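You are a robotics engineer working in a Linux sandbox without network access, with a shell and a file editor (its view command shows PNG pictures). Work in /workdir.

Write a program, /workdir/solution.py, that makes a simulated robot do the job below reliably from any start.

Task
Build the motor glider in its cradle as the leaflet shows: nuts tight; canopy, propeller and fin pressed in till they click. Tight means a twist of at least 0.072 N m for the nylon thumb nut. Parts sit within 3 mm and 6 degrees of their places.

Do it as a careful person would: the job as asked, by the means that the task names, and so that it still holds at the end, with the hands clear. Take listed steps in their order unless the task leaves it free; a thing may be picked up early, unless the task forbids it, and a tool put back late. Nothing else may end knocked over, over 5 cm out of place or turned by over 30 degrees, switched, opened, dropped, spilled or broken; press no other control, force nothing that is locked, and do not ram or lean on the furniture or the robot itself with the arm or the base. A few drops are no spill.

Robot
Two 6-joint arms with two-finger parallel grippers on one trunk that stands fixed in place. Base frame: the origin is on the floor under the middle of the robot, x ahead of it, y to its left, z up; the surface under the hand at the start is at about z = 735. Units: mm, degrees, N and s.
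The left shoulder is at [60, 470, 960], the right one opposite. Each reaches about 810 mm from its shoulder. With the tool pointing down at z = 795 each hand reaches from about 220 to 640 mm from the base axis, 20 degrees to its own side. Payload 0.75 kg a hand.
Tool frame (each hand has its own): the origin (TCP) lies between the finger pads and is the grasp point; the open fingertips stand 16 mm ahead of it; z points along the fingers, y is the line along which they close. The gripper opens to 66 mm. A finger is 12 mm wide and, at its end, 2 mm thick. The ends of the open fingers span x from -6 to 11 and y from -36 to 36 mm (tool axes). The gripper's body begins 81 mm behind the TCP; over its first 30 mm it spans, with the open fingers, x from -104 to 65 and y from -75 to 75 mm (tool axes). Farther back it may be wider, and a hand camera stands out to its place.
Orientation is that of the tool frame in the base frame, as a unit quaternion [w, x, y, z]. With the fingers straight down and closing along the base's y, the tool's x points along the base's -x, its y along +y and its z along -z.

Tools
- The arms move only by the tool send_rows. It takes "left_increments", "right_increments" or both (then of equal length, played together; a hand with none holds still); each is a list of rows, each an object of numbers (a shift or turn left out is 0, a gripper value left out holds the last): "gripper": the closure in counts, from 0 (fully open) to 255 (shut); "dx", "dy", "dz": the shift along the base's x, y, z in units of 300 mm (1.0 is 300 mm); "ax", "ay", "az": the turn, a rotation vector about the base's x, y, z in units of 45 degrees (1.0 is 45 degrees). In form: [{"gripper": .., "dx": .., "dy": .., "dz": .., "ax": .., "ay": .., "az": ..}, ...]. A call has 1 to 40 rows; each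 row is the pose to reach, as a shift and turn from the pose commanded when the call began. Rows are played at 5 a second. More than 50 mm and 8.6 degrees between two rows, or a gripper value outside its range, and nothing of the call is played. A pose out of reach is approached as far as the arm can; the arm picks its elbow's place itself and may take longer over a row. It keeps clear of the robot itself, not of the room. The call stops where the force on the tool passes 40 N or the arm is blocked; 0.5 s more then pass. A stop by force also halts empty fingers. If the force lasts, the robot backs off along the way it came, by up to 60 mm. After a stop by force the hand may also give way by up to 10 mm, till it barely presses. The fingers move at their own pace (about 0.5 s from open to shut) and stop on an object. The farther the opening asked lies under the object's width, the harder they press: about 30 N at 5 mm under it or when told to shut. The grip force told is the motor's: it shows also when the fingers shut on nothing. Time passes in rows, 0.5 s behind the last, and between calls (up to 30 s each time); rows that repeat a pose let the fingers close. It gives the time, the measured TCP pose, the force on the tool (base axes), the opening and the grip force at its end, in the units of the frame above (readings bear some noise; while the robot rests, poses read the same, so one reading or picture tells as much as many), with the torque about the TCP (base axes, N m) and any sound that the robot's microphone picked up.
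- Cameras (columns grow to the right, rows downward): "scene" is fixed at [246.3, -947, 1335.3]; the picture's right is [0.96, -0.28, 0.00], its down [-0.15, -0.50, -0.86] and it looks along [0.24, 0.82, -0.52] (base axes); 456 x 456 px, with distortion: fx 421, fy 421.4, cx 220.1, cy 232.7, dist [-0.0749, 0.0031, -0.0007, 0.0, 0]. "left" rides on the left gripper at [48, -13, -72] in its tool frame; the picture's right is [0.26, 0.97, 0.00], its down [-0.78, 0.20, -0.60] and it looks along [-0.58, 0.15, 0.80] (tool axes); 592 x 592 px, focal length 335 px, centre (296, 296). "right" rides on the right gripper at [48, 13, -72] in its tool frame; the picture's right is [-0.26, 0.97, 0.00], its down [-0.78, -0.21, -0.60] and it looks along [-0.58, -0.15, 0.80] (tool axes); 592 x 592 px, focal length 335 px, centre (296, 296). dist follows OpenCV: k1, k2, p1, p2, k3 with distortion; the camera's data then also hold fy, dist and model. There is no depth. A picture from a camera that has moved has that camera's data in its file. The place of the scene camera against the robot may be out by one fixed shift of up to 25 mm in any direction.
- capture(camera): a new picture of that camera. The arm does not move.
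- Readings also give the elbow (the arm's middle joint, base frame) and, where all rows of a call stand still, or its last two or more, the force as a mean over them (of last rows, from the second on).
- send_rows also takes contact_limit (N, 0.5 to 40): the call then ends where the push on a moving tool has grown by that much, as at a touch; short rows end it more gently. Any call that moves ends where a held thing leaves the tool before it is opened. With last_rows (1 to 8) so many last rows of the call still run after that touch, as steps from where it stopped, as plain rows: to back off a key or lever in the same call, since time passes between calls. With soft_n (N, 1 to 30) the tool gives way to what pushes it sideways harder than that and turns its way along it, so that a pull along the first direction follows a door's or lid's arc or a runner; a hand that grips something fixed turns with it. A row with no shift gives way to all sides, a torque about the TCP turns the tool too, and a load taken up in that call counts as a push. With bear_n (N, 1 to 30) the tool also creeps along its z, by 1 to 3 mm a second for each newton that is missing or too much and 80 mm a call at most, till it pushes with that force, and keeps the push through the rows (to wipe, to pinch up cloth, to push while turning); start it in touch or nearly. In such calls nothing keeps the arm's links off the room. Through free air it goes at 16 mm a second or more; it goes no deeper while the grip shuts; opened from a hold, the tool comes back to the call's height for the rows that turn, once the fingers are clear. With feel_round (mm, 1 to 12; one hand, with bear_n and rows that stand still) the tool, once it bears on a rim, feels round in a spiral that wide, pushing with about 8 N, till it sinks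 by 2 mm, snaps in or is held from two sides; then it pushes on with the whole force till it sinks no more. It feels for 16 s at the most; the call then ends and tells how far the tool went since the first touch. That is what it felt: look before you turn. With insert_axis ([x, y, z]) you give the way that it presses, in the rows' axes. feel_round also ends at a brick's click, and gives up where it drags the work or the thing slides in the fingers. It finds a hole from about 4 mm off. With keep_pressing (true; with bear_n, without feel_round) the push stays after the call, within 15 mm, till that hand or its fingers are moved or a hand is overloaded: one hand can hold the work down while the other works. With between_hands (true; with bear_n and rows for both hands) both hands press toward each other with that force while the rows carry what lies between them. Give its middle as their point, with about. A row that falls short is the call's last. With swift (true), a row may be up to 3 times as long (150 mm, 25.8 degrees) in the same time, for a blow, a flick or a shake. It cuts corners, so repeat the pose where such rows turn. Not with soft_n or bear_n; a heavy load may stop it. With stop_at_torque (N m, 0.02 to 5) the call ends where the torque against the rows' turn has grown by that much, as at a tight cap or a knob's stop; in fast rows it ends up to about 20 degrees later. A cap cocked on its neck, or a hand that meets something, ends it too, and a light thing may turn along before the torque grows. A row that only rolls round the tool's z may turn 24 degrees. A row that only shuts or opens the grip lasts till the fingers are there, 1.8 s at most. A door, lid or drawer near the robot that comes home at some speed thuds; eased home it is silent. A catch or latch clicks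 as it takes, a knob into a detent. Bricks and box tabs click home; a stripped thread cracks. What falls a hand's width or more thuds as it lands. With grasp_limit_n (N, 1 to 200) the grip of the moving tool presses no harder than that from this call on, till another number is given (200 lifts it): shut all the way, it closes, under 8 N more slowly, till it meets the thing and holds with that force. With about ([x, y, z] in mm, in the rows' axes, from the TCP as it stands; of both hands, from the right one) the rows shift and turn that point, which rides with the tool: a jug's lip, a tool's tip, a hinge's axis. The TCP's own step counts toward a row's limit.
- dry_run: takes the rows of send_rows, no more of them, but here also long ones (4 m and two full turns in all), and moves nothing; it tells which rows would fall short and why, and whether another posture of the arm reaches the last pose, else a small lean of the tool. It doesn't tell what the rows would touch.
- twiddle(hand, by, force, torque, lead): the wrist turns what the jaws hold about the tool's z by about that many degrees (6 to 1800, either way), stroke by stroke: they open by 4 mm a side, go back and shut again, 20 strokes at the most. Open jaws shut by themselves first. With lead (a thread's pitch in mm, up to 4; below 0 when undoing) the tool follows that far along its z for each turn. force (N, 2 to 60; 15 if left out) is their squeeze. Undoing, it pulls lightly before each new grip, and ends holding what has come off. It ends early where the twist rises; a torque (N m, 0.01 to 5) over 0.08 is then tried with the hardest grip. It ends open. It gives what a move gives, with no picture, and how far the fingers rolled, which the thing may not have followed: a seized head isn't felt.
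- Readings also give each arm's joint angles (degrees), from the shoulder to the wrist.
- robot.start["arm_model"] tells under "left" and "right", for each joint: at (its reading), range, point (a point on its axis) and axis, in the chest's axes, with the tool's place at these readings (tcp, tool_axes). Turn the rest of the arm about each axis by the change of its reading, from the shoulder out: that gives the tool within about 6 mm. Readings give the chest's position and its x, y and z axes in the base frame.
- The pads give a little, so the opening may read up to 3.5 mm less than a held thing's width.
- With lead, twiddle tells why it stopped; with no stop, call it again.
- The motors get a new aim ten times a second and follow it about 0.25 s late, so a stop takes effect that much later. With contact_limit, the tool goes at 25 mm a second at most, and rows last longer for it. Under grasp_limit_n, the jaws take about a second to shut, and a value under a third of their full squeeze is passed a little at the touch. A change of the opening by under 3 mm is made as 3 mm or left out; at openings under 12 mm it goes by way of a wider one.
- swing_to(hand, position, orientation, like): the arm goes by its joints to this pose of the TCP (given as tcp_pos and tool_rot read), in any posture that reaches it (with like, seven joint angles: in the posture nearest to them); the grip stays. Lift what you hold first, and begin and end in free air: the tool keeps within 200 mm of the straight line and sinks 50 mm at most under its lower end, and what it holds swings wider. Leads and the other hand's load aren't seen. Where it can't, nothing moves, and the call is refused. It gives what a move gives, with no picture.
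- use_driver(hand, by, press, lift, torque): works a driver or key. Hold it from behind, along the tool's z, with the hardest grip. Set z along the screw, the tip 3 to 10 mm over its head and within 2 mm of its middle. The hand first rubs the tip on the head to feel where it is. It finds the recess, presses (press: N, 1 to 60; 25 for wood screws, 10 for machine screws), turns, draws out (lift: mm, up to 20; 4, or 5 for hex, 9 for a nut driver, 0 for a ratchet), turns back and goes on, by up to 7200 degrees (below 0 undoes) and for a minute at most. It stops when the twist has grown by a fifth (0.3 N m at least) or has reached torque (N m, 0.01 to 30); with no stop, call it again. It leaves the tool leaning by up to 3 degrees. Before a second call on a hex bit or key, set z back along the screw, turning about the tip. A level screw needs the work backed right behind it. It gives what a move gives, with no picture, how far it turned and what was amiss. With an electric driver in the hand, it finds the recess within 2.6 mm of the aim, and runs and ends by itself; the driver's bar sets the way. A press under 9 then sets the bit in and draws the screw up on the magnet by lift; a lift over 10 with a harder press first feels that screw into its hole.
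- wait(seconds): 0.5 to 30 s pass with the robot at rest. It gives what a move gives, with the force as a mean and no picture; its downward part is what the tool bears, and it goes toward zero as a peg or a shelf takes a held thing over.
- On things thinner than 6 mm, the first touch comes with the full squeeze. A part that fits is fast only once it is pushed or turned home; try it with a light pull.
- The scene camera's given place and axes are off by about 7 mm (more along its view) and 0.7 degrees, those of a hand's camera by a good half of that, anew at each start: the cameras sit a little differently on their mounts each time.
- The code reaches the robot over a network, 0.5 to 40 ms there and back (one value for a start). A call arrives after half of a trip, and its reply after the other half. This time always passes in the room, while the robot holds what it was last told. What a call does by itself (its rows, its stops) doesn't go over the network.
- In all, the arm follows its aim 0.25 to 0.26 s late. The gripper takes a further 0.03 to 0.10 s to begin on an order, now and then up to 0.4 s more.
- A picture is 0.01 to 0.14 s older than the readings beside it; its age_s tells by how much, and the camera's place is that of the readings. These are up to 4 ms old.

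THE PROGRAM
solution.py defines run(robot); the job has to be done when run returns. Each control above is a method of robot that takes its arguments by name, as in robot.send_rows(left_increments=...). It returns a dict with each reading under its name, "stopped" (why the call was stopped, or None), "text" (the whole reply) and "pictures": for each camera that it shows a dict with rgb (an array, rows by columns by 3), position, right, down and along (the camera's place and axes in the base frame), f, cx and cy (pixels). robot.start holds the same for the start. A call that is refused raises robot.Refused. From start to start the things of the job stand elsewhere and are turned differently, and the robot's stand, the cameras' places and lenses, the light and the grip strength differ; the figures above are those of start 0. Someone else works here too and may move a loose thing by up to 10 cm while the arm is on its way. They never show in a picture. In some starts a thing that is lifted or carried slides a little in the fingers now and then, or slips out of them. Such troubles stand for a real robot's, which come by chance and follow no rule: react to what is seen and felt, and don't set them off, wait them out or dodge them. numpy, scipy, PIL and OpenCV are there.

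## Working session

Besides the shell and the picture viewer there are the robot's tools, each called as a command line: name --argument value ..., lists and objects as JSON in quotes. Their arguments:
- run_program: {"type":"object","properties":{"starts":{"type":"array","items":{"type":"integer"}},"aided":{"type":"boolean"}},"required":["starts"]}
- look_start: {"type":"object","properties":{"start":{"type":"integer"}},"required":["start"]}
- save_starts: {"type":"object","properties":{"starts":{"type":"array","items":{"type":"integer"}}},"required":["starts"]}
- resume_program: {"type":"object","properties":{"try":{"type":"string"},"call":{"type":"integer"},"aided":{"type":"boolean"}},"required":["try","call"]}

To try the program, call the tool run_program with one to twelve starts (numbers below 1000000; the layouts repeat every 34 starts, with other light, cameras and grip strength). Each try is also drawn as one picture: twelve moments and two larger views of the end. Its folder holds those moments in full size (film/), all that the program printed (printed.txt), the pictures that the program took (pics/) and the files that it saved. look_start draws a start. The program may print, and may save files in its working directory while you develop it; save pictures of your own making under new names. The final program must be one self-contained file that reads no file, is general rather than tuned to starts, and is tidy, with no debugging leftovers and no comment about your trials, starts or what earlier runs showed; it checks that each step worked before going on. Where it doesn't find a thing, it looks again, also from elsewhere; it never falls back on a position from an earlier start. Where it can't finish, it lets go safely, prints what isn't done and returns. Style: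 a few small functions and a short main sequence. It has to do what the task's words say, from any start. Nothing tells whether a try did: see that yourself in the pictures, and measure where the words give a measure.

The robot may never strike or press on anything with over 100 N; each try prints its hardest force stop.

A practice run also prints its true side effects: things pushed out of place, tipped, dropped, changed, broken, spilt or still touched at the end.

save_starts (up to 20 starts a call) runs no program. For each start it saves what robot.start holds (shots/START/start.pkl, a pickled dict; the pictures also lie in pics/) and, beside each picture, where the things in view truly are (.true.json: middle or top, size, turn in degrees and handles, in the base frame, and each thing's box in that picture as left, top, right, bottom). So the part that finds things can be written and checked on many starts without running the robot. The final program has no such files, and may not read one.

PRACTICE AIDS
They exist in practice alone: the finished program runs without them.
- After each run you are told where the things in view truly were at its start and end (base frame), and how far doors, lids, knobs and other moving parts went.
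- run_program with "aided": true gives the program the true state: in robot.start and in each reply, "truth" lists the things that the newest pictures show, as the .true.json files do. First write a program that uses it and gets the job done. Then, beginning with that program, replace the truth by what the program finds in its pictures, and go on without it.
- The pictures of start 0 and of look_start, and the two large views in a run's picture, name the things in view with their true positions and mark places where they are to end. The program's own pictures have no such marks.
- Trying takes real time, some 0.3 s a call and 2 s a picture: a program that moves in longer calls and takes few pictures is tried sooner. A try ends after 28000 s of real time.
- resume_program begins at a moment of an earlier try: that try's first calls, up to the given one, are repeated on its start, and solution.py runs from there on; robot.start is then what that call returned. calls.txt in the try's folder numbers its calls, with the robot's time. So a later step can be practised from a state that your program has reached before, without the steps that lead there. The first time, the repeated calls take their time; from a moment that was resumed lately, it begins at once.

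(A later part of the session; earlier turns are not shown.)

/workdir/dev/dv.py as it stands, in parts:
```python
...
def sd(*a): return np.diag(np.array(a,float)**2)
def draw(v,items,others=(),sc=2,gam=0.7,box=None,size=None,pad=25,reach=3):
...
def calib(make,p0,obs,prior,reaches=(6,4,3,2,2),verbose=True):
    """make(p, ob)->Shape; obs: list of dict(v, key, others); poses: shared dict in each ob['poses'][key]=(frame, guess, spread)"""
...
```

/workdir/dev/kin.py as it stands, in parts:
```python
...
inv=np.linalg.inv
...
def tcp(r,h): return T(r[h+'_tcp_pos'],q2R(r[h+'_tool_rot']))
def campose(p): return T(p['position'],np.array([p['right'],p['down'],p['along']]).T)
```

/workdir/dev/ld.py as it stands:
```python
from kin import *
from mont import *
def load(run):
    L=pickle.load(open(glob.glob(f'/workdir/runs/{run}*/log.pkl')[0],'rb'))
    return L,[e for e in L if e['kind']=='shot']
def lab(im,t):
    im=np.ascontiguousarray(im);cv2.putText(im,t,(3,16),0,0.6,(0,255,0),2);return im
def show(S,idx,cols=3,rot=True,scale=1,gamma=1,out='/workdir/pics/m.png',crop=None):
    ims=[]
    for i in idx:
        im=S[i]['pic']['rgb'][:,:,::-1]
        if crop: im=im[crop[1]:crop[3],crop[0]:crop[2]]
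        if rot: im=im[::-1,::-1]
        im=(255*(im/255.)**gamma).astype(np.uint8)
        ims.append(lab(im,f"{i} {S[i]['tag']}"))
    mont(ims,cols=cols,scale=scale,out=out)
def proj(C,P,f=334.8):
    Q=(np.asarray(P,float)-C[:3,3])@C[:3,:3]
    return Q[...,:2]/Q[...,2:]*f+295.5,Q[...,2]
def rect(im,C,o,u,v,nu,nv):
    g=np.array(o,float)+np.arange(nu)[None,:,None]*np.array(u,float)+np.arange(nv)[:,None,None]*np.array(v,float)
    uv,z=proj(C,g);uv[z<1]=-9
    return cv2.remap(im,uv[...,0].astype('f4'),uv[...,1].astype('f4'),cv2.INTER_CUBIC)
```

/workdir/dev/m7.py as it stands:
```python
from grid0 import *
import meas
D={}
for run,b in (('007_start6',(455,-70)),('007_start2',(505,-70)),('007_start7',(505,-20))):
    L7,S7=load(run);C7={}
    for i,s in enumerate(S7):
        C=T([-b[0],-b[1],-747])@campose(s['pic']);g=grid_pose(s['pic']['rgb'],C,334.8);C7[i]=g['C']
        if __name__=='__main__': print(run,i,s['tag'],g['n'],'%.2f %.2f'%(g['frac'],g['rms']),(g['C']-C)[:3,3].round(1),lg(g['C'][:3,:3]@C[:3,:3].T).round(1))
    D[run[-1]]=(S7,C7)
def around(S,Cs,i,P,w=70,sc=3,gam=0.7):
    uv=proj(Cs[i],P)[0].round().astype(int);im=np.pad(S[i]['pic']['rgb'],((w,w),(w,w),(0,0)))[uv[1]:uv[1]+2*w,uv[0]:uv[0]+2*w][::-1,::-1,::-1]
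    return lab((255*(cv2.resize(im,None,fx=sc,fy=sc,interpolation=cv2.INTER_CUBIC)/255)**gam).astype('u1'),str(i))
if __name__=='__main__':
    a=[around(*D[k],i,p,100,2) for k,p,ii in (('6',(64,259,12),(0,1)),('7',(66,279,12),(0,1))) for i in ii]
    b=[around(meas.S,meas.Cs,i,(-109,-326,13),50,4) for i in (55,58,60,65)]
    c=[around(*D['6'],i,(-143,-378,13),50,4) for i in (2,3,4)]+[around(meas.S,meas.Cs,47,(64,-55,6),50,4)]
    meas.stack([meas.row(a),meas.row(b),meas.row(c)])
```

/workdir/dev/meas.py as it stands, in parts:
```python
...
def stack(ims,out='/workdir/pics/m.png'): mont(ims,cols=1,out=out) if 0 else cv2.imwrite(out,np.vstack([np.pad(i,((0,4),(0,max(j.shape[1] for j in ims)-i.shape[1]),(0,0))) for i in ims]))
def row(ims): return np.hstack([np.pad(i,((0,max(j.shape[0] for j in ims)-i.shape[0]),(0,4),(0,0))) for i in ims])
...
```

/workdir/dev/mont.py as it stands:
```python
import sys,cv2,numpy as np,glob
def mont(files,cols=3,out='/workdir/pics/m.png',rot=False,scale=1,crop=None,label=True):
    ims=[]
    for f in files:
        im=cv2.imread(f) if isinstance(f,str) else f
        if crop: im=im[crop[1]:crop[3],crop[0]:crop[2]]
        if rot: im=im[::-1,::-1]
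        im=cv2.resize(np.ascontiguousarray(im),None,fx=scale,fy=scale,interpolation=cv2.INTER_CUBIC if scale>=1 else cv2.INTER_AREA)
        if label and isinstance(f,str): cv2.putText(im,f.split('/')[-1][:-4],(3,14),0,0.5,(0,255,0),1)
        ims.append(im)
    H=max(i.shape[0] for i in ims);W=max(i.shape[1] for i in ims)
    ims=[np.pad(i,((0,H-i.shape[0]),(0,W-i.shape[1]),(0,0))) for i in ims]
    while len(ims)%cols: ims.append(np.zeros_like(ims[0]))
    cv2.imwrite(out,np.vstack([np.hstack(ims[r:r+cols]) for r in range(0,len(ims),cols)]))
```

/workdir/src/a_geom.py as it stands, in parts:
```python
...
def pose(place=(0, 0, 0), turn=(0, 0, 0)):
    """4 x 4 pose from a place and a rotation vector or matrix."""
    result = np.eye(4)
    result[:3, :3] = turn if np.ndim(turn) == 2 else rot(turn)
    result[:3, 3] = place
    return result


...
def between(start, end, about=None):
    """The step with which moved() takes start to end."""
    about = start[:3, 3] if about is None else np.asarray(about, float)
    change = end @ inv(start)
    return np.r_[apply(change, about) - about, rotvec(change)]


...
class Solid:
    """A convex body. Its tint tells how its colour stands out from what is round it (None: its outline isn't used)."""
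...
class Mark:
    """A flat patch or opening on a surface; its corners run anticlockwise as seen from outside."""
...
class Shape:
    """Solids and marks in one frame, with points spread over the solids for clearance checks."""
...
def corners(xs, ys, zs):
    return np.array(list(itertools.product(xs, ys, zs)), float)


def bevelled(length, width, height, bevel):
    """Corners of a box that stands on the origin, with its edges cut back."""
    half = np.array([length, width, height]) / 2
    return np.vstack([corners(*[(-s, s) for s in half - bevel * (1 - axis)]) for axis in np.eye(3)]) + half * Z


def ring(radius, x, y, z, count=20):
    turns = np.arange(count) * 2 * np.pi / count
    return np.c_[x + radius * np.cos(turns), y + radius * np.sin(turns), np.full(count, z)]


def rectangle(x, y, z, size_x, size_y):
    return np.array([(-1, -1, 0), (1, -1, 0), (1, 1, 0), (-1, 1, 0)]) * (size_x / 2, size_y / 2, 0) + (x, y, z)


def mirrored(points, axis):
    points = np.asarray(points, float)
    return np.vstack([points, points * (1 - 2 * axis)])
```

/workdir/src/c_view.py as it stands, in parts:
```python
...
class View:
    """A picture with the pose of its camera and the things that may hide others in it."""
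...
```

View /workdir/pics/m.png

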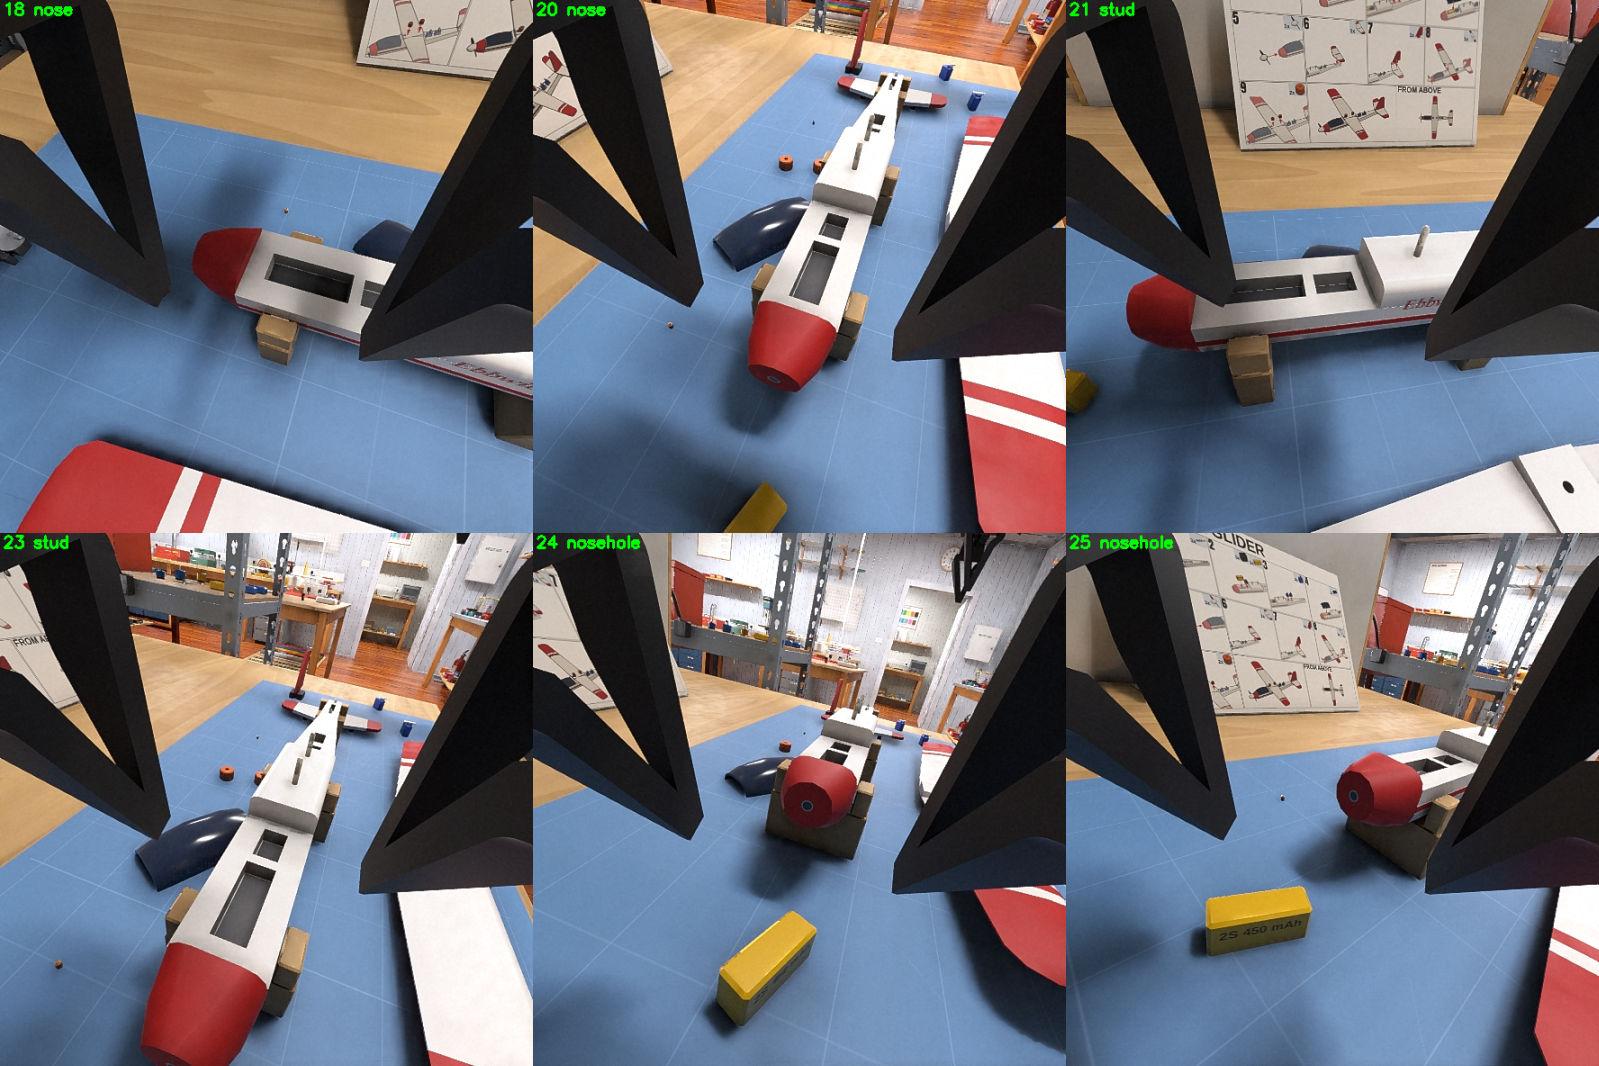

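View /workdir/pics/m2.png

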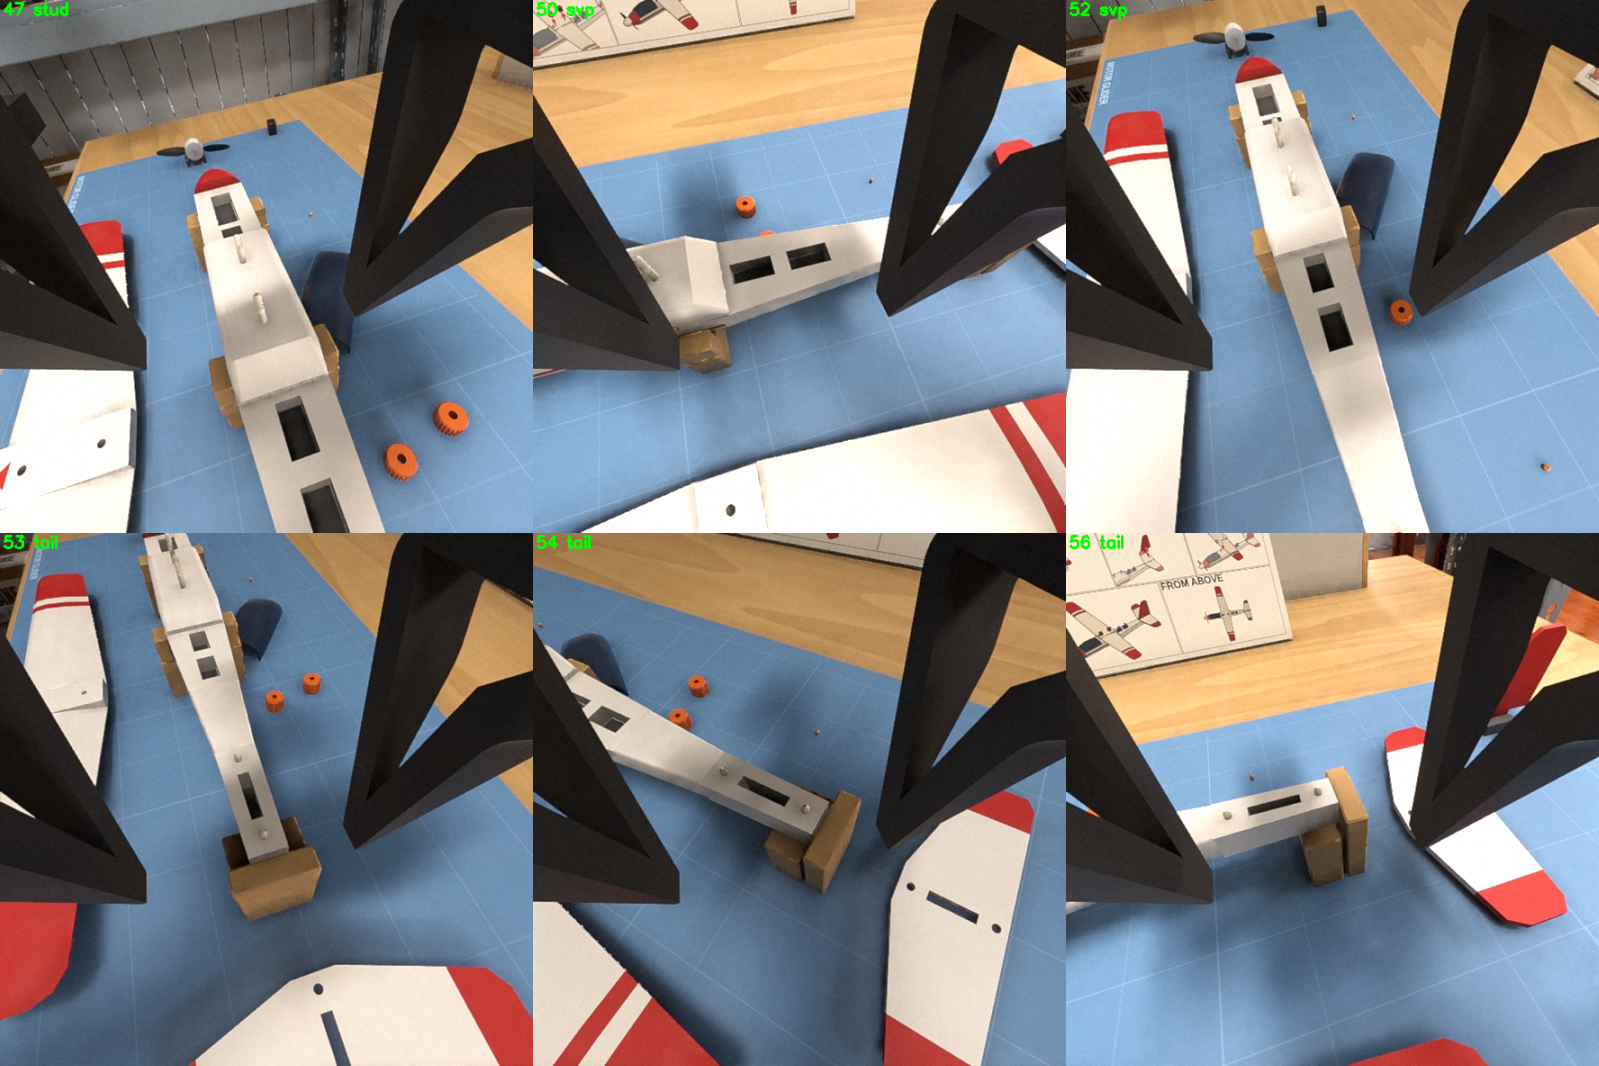

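```bash
cd /workdir/dev; cat >> dv.py <<'E'
DARK,WHITE,RED,YELLOW,BLUE,ORANGE=(-.33,-.33,-.33),(.8,.3,-.1),(1,-.7,-.5),(.6,.4,-1.),(-.7,-.5,.4),(1,-.2,-.8)
def hand(gap):
    tip=[(-.8,0,15),(-.8,1.6,15),(9.2,0,14.3),(9.2,1.6,14.3),(-19.1,5,-36.9),(-19.1,25.2,-36.9),(20,5,-39.6),(20,25.2,-39.6)]
    base=np.vstack([corners((-26,24),(5,26),(-40,-55)),corners((-21,18),(5,26),(-33,)),corners((-22,19),(6,26),(-80,))])
    return Shape([Solid((np.array(p)+(0,gap/2,0))*(1,s,1),t) for s in(-1,1) for p,t in((tip,DARK),(base,None))])
def views006():
    import ld,kin
    L,S=ld.load('006');Cs=pickle.load(open('/workdir/dev/C006.pkl','rb'));V={}
    off={'right':pose((4.06,6.4,2.24),(-.41,.23,-.26)),'left':pose((1.15,.81,2.61),(.06,.11,.68))};H=hand(66)
    for i,C in Cs.items():
        h=S[i]['h'];v=View(S[i]['pic'],C);v.hand=(H,C@inv(inv(kin.tcp(S[i]['r'],h))@kin.campose(S[i]['pic']))@off[h]);V[i]=v
    return V
E
cat > cal_fus.py <<'E'
from dv import *
V=views006()
def sect(y,w,z0,z1,n=12,e=1):
    t=np.arange(n)*2*np.pi/n;c,s=np.cos(t),np.sin(t)
    return np.c_[w*np.sign(c)*np.abs(c)**e,np.full(n,y),(z0+z1)/2+(z1-z0)/2*np.sign(s)*np.abs(s)**e]
def make(p,ob):
    st=[(p['yn'],p['w0']),(p['y1'],p['w1']),(p['y2'],p['w2']),(p['y3'],p['w3']),(p['y4'],p['w4'])];zd=p['zd']
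    low=[38,38,42,44,46]
    sol=[Solid(np.vstack([corners((-w,w),(y,),(zd,l+8)) for (y,w),l in zip(st[i:i+2],low[i:i+2])]+[corners((-w+8,w-8),(y,),(l,)) for (y,w),l in zip(st[i:i+2],low[i:i+2])])) for i in range(4)]
    sol.append(Solid(np.vstack([corners((-22,22),(76.6,-22),(64,)),corners((-20,20),(76.6,-5),(80,))])))
    sol.append(Solid(np.vstack([sect(p['yn'],p['nw0'],p['nb0'],p['nt0'],16,.35),sect(185,p['nw1'],p['nb1'],p['nt1'],16,.8),sect(p['yf'],p['rf'],p['zf']-p['rf'],p['zf']+p['rf'])]),RED))
    for y in(50,6): sol.append(Solid(np.vstack([ring(2,0,y,80,8),ring(2,0,y,100,8)])))
    for y in(-153,-199): sol.append(Solid(np.vstack([ring(2,0,y,64,8),ring(2,0,y,68,8)])))
    for c in (corners((-32,32),(140,160),(0,54)),corners((-32,32),(-10,10),(0,54)),corners((-20,20),(-208,-190),(0,52)),corners((-20,20),(-220,-208),(0,62))): sol.append(Solid(c))
    deck=[(w,y,zd) for y,w in st[::-1]]+[(-w,y,zd) for y,w in st]
    m=[Mark(deck,WHITE)]+[Mark(rectangle(0,p[k+'y'],zd,p[k+'w'],p[k+'l']),DARK) for k in 'brstf']
    m.append(Mark(sect(p['yf'],p['rh'],p['zh']-p['rh'],p['zh']+p['rh'])[::-1],(-1,.5,.5)))
    return Shape(sol,m)
p0=dict(zd=64,yn=170,w0=22,y1=-20,w1=22,y2=-90,w2=16,y3=-143,w3=11,y4=-207.3,w4=9,nw0=22,nb0=36,nt0=66,nw1=19,nb1=39,nt1=72,yf=200.3,rf=13,zf=56,rh=3,zh=56,
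 by=136,bw=17,bl=45,ry=96,rw=15,rl=23,sy=-39,sw=12,sl=23,ty=-71,tw=12,tl=23,fy=-176,fw=5.8,fl=27)
if __name__=='__main__':
    ids=[18,19,20,21,22,23,24,25,33,34,35,47,48,49,50,51,52,53,54,55,56,57]
    poses={i:[pose((15,0,0)),pose((15,0,0)),sd(.15,.15,.15,.05,.02,.05)] for i in ids}
    obs=[dict(v=V[i],key=i,poses=poses,others=[V[i].hand]) for i in ids]
    p=calib(make,p0,obs,{'*':2,'y1':10,'y2':20,'y3':20},reaches=(6,4,3,2,2,2))
    print(np.mean([between(pose((15,0,0)),v[0]) for v in poses.values()],0))
    sh=make(p,0);mont([draw(V[i],[(sh,poses[i][0])],[V[i].hand],size=530) for i in(18,20,25,50,53,56)],cols=3)
E
time python cal_fus.py
```

```text
n 4710 found 0.95 good 0.92 mad 0.10
zd=63.90(0.06) yn=170.09(0.08) w0=22.06(0.04) y1=-18.27(1.06) w1=22.25(0.08) y2=-82.87(7.78) w2=16.71(0.70) y3=-142.43(0.97) w3=11.18(0.06) y4=-207.11(0.10) w4=9.14(0.05) nw0=21.10(0.18) nb0=37.04(0.53) nt0=71.31(0.31) nw1=20.23(0.10) nb1=37.23(0.49) nt1=72.73(0.28) yf=200.03(0.07) rf=13.64(0.08) zf=55.89(0.13) rh=3.23(0.11) zh=55.71(0.18) by=136.09(0.08) bw=16.95(0.06) bl=44.93(0.10) ry=96.07(0.10) rw=14.90(0.11) rl=22.91(0.15) sy=-38.89(0.08) sw=11.85(0.08) sl=22.87(0.11) ty=-70.91(0.07) tw=11.87(0.07) tl=22.95(0.10) fy=-175.97(0.10) fw=5.63(0.07) fl=26.84(0.17)
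[-0.01  0.01  0.    0.01 -0.   -0.  ]
real	0m10.236s
user	0m18.289s
sys	0m0.180s
```

View /workdir/pics/m.png

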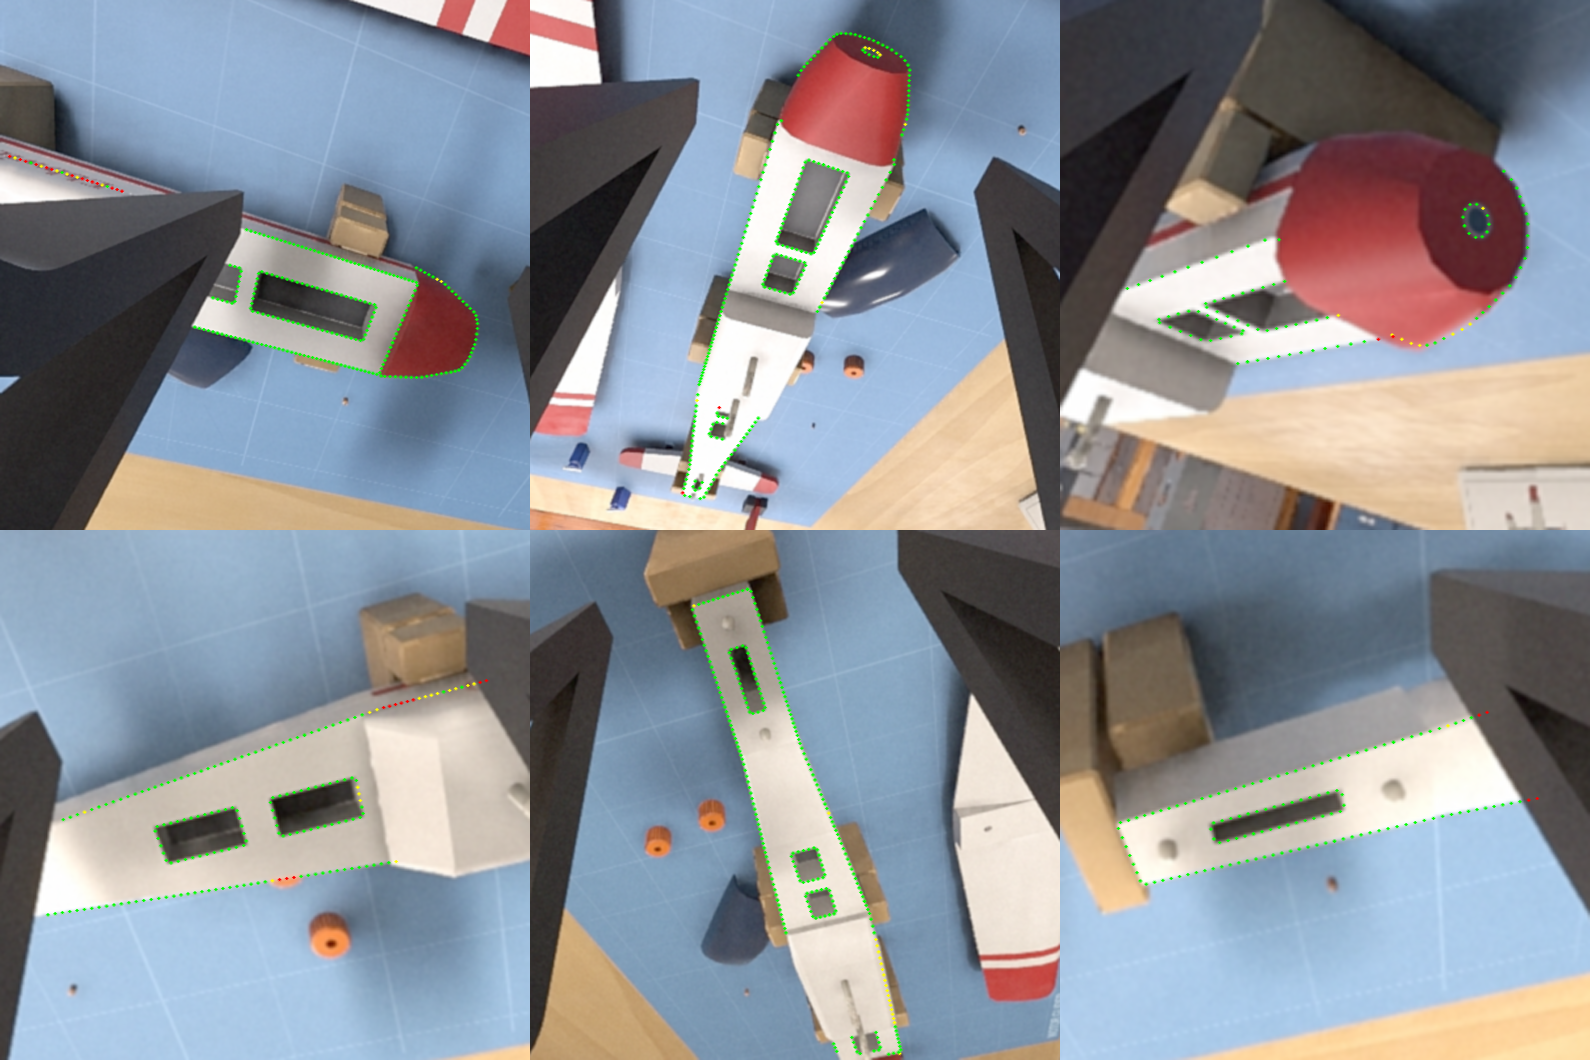

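```bash
cd /workdir/dev; python -c "
from m7 import *
import meas
S,Cs=meas.S,meas.Cs
a=[around(S,Cs,i,(2,385,21),66,2) for i in (26,27,28,29,30,31)]
b=[around(S,Cs,i,(134,418,10),33,4,0.5) for i in (36,37,38,39)]+[around(S,Cs,i,(6,259,10),66,2) for i in (33,35)]
c=[around(S,Cs,i,(100,-388,40),132,1) for i in (62,63,64)]+[around(S,Cs,i,(2,385,21),66,2) for i in (32,34)]+[around(S,Cs,19,(6,259,10),66,2)]
d=[around(*D[k],i,p,88,1.5,0.5) for k,p,ii in (('6',(64,259,12),(0,1)),('7',(66,279,12),(0,1))) for i in ii]
meas.stack([meas.row(a),meas.row(b),meas.row(c),meas.row(d)])
for k in D: print(k,[(i,s['tag']) for i,s in enumerate(D[k][0])])
import json
for k in (2,6,7): print([(t['name'][-6:],t['centre'],t['yaw']) for t in json.load(open(f'../shots/{k}/pics/000_scene.true.json'))['things'] if t['name'][-5:] in ('anopy','servo')])
"
```

```text
6 [(0, 'can'), (1, 'can'), (2, 'servo'), (3, 'servo'), (4, 'servo')]
2 [(0, 'can'), (1, 'can'), (2, 'servo'), (3, 'servo'), (4, 'servo')]
7 [(0, 'can'), (1, 'can'), (2, 'servo'), (3, 'servo'), (4, 'servo'), (5, 'servo')]
[(' servo', [318.0, -300.0, 760.0], 7.0), (' servo', [492.0, -206.0, 760.0], 156.0), ('canopy', [571.0, 193.0, 759.0], 167.0)]
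[(' servo', [407.0, -199.0, 760.0], -68.0), (' servo', [312.0, -448.0, 760.0], 48.0), ('canopy', [519.0, 189.0, 759.0], 94.0)]
[(' servo', [399.0, -322.0, 760.0], 123.0), (' servo', [420.0, -411.0, 760.0], -13.0), ('canopy', [571.0, 259.0, 759.0], -141.0)]
```

View /workdir/pics/m.png

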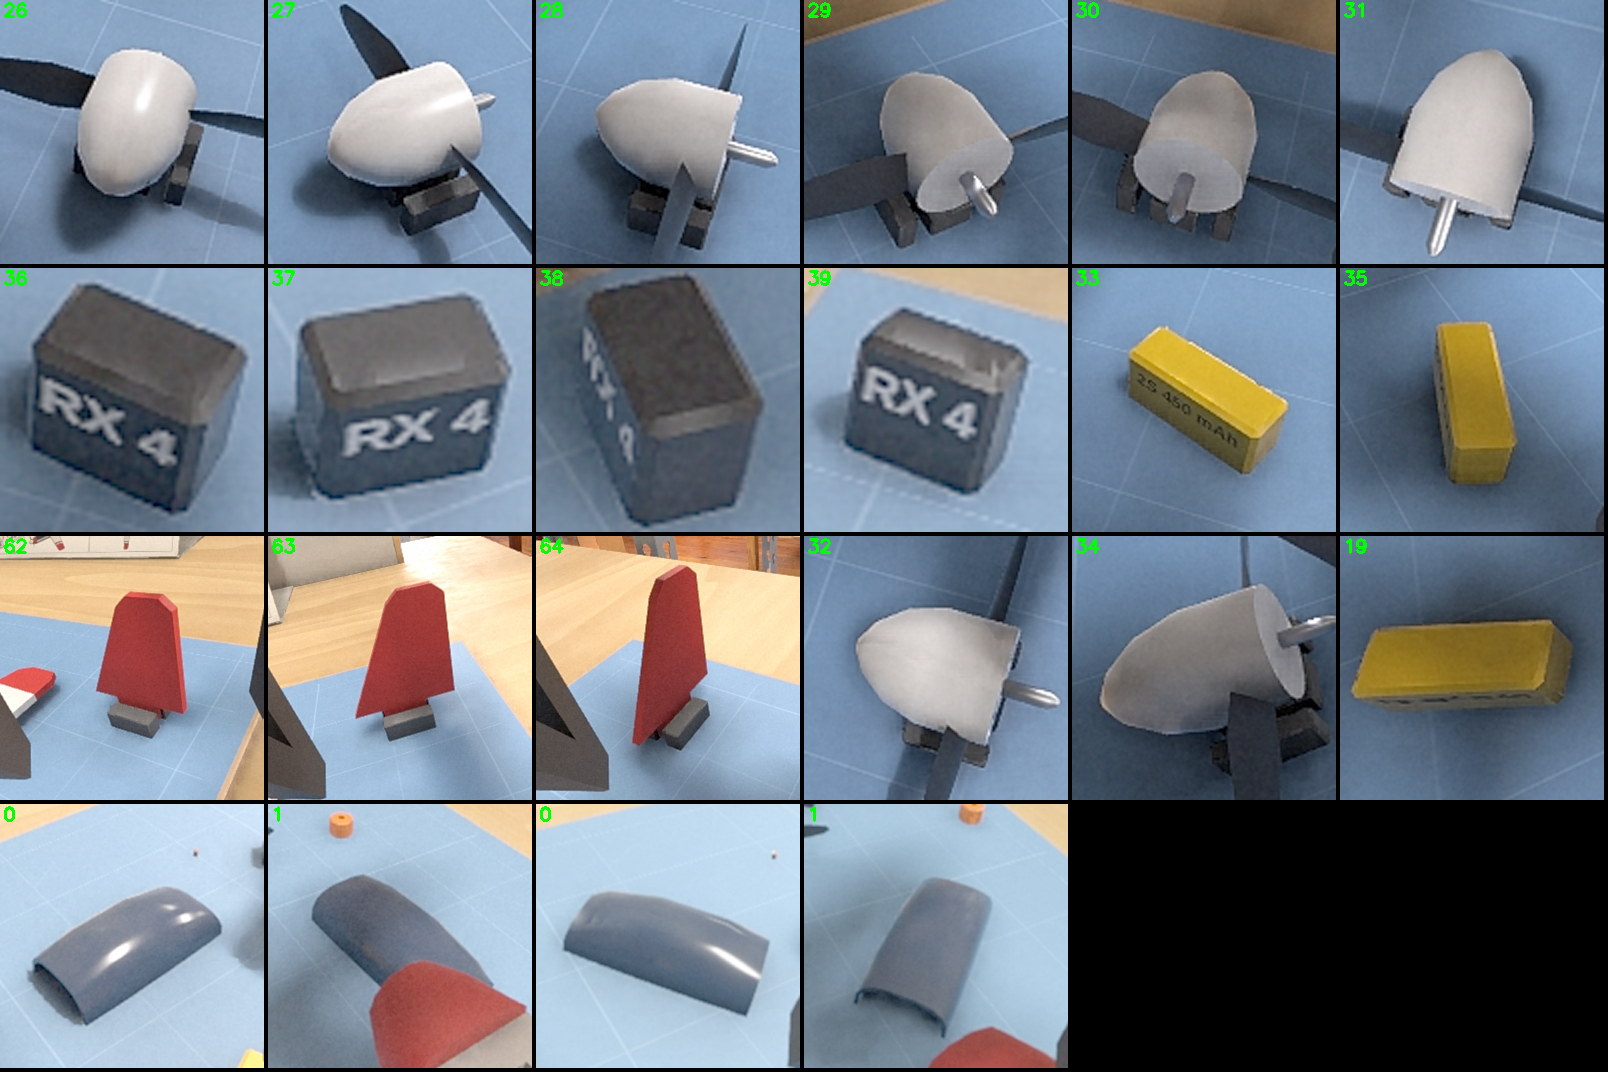

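```bash
cd /workdir/dev; cat > cal_parts.py <<'E'
from dv import *
import m7
V=views006()
for k,(S7,C7) in m7.D.items():
    for i,s in enumerate(S7): v=View(s['pic'],C7[i]);v.hand=(hand(60),C7[i]@inv(inv(m7.tcp(s['r'],s['h']))@m7.campose(s['pic'])));V[k,i]=v
import cal_fus
FUS=(cal_fus.make(cal_fus.p0,0),pose((15,0,0)))
out=[]
def run(name,make,p0,groups,prior={'*':2},ps=sd(2,2,.05,.05,.05,2),show=3,reaches=(8,6,4,3,2,2),oth=()):
    poses={};obs=[]
    for g,(ids,fr) in enumerate(groups):
        poses[g]=[fr,fr,ps]
        obs+=[dict(v=V[i],key=g,poses=poses,others=[V[i].hand,FUS]+list(oth)) for i in ids]
    print(name,end=': ');p=calib(make,p0,obs,prior,reaches=reaches);sh=make(p,0)
    print('   poses',[between(v[1],v[0]).round(2).tolist() for v in poses.values()])
    for ob in obs[::max(1,len(obs)//show)][:show]: out.append(draw(ob['v'],[(sh,poses[ob['key']][0])],ob['others'],size=320,pad=12))
    return p
P=lambda x,y,yaw,b=(455,-70): pose((x-b[0],y-b[1],0),(0,0,yaw+90))
which=sys.argv[1]
if 'a' in which:
  box=lambda t:(lambda p,o:Shape([Solid(bevelled(p['w'],p['l'],p['h'],p['b']),t)]))
  run('battery',box(YELLOW),dict(w=16,l=44,h=20,b=1.5),[([19,24,25,33,34,35],P(461,189,68))])
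  run('receiver',box(DARK),dict(w=14,l=22,h=20,b=1.5),[([36,37,38,39],P(589,348,80))],show=2)
  def servo(p,o): return Shape([Solid(bevelled(p['w'],p['l'],p['h'],p['b']),BLUE),Solid(np.vstack([ring(p['r'],0,p['y'],z,10) for z in(20,p['z0'])]),BLUE),Solid(corners((-p['hl'],p['hl']),(p['y']-p['hw'],p['y']+p['hw']),(p['z0'],p['z1'])),WHITE)])
  run('servo',servo,dict(w=11,l=22,h=20,b=1.2,r=4.5,y=-5,z0=24,z1=26,hl=9,hw=2),[([55,58,60],P(346,-396,98)),([('6',2),('6',3),('6',4)],P(312,-448,48)),([('2',2),('2',3),('2',4)],P(318,-300,7,(505,-70)))])
  def nut(p,o): return Shape([Solid(np.vstack([ring(p['r'],0,0,z) for z in(p['b'],p['h']-p['b'])]+[ring(p['r']-p['b'],0,0,z) for z in(0,p['h'])]),ORANGE)],[Mark(ring(p['rh'],0,0,p['h'],12),(-1,0,.3))])
  run('nut',nut,dict(r=8,h=12,b=.5,rh=2.2),[([47,53,54],P(519,-125,0)),([47,50,52,53,54,20,23],P(557,-115,0))],show=2)
  def canopy(p,o):
    t=np.radians(np.arange(0,181,15));c,s=np.cos(t),np.abs(np.sin(t));e=p['e']
    return Shape([Solid(np.vstack([np.c_[w*np.sign(c)*np.abs(c).round(9)**e,0*t+y,h*s.round(9)**e] for y,w,h in((p['l'],p['w0'],p['h0']),(p['y1'],p['w'],p['h1']),(p['y2'],p['w'],p['h2']),(p['y3'],p['w'],p['h3']),(-p['l'],p['w4'],p['h4']))]),DARK)])
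  run('canopy',canopy,dict(l=46,w=22,w0=22,w4=22,e=.6,h0=10,h1=20,h2=25,h3=24,h4=18,y1=23,y2=0,y3=-23),[([('6',0),('6',1)],P(519,189,94)),([('7',0),('7',1)],P(571,259,-141,(505,-20))),([('2',0),('2',1)],P(571,193,167,(505,-70))),([20,22,23,47,52,53],P(532,-7,-123))],show=5,prior={'*':4,'e':.2},reaches=(10,8,6,4,3,2,2))
  mont(out,cols=5)
if 'b' in which:
  def rings(L,n=12): return np.vstack([ring(r,0,0,y,n)[:,[0,2,1]] for y,r in L])
  def prop(p,o):
    bl=[np.array([(x,p['yb']+s*a+t,s*b) for x,a,b in((12,p['a0'],p['b0']),(p['x1'],p['a1'],p['b1']),(p['x2'],p['a2'],p['b2'])) for s in(-1,1) for t in(-.6,.6)])*(k,1,k) for k in(-1,1)]
    return Shape([Solid(rings([(0,p['r0']),(p['y1'],p['r1']),(p['y2'],p['r2']),(p['y3'],p['r3']),(p['y4'],p['r4'])],16),WHITE),Solid(rings([(0,p['rs']),(p['ys'],p['rs']),(p['yt'],p['rt'])],8),WHITE)]+[Solid(b,DARK) for b in bl])
  run('prop',prop,dict(r0=13,y1=12,r1=13,y2=22,r2=10,y3=28,r3=6,y4=32,r4=1,rs=2,ys=-9,yt=-12,rt=1,yb=6,a0=2,b0=4,x1=28,a1=3,b1=5.5,x2=54,a2=1,b2=2),[([26,27,28,29,30,31,32,34],pose((2,371,21)))],show=5,ps=sd(2,2,2,1,1,1),prior={'*':3},reaches=(12,10,8,6,4,3,2,2))
  def fin(p,o):
    pr=[(p['y0'],p['z0']),(p['y1'],p['z1']),(p['y2'],p['zt']),(p['y3'],p['zt']),(p['y4'],p['z4']),(p['y5'],p['z0'])]
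    return Shape([Solid([(s*p['t'],y,z) for y,z in pr for s in(-1,1)],RED),Solid(corners((-p['t'],p['t']),(-p['tl'],p['tl']),(0,p['z0'])),RED)]+[Solid(corners((s*3,s*11),(-12,12),(0,10))) for s in(-1,1)])
  run('fin',fin,dict(y0=30,z0=16,y1=-5.5,z1=79,y2=-12,zt=84,y3=-29,y4=-36,z4=78,y5=-32,t=2.5,tl=13),[([62,63,64,56,57],pose((100,-385,0)))],show=2,ps=sd(2,.3,.05,.05,.05,1))
  def tail(p,o):
    pr=mirrored([(p['x0'],p['y0']),(p['x1'],p['y1']),(p['x2'],p['y2']),(p['x2'],p['y3']),(p['x4'],p['y4'])],np.array([1,0]))
    z=p['t']
    return Shape([Solid([(x,y,zz) for x,y in pr for zz in(0,z)],(1,0,-.6))],[Mark(rectangle(0,0,z,p['sw'],p['sl']),DARK)]+[Mark(ring(p['r'],0,s*p['yh'],z,10),DARK) for s in(-1,1)]+[Mark(rectangle(0,p['ym'],z,2*p['xr'],34),(0,.6,.4),(1,3))])
  run('tail',tail,dict(x0=12,y0=30.3,x1=79.5,y1=8,x2=86,y2=-2,y3=-23.5,x4=79,y4=-29,t=5,sw=5.6,sl=26.8,r=2.3,yh=23,xr=62,ym=-8),[([53,54,56,58,59,60,61],pose((20,-285,10)))],show=3,ps=sd(2,2,1,.1,.1,1))
  mont(out,cols=5)
E
time python cal_parts.py a; cp ../pics/m.png ../pics/m2.png; python cal_parts.py b
```

```text
battery: n 421 found 1.00 good 0.96 mad 0.14
w=16.04(0.12) l=43.87(0.13) h=19.98(0.14) b=1.45(0.11)
   poses [[0.0, 0.04, -0.03, -0.0, 0.0, -0.38]]
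receiver: n 176 found 0.95 good 0.93 mad 0.12
w=14.03(0.26) l=21.96(0.19) h=19.91(0.20) b=1.62(0.21)
   poses [[-0.03, -0.07, -0.0, -0.0, 0.0, 0.04]]
servo: n 498 found 0.78 good 0.69 mad 0.26
w=10.70(0.22) l=21.63(0.18) h=20.56(0.27) b=1.20(0.18) r=5.35(0.19) y=-4.82(0.09) z0=24.64(0.23) z1=25.27(0.23) hl=8.97(0.12) hw=2.52(0.07)
   poses [[0.12, -0.04, 0.0, 0.0, -0.0, -0.01], [0.12, -0.29, -0.01, -0.0, 0.0, -0.04], [0.23, 0.18, -0.0, -0.0, -0.0, -0.06]]
nut: n 242 found 1.00 good 0.98 mad 0.14
r=7.68(0.08) h=12.07(0.26) b=1.06(0.23) rh=2.18(0.10)
   poses [[-0.05, -0.0, 0.0, 0.0, 0.0, 0.08], [-0.06, 0.03, -0.01, 0.0, 0.0, -0.02]]
canopy: n 757 found 0.96 good 0.90 mad 0.17
l=45.99(0.13) w=21.49(0.07) w0=20.62(0.20) w4=21.19(0.17) e=0.75(0.02) h0=10.37(0.29) h1=18.89(0.65) h2=25.52(0.44) h3=24.31(0.49) h4=17.97(0.35) y1=33.30(1.21) y2=5.69(1.57) y3=-25.40(1.69)
   poses [[-0.1, -0.28, -0.0, -0.0, -0.0, -0.34], [0.1, 0.13, -0.01, 0.0, -0.0, 0.24], [0.24, -0.16, -0.01, 0.0, -0.0, -0.01], [0.21, 0.41, -0.0, -0.01, 0.0, 0.09]]
prop: n 1161 found 0.74 good 0.61 mad 0.26
r0=13.06(0.07) y1=16.02(0.46) r1=13.11(0.08) y2=23.99(0.41) r2=10.70(0.21) y3=30.13(0.36) r3=6.11(0.36) y4=33.01(0.75) r4=1.75(1.26) rs=1.68(0.12) ys=-9.10(1.74) yt=-11.92(0.19) rt=1.05(0.27) yb=6.36(0.09) a0=-2.12(0.11) b0=6.69(0.23) x1=27.51(2.22) a1=1.93(0.19) b1=3.10(0.64) x2=52.10(0.20) a2=-0.07(0.09) b2=3.54(0.21)
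   poses [[-0.04, -1.11, 0.18, -0.29, 7.33, 0.18]]
fin: n 342 found 0.96 good 0.92 mad 0.17
y0=29.70(0.28) z0=15.90(0.18) y1=-5.40(0.53) z1=77.87(0.76) y2=-12.12(0.46) zt=83.66(0.13) y3=-29.76(0.49) y4=-36.00(0.27) z4=77.59(0.41) y5=-31.88(0.27) t=2.53(0.11) tl=14.01(0.33)
   poses [[0.11, 0.02, -0.0, 0.0, 0.0, 0.2]]
tail: n 1461 found 0.98 good 0.94 mad 0.13
x0=12.04(0.30) y0=30.11(0.10) x1=79.70(0.24) y1=8.14(0.13) x2=85.84(0.07) y2=-2.11(0.33) y3=-23.85(0.26) x4=77.50(0.39) y4=-29.07(0.07) t=5.27(0.17) sw=5.59(0.09) sl=26.80(0.20) r=2.22(0.06) yh=22.98(0.08) xr=62.11(0.04) ym=-8.00(2.00)
   poses [[0.0, 0.04, -0.25, 0.04, 0.03, 0.01]]
real	0m4.164s
user	0m3.808s
sys	0m0.557s
```

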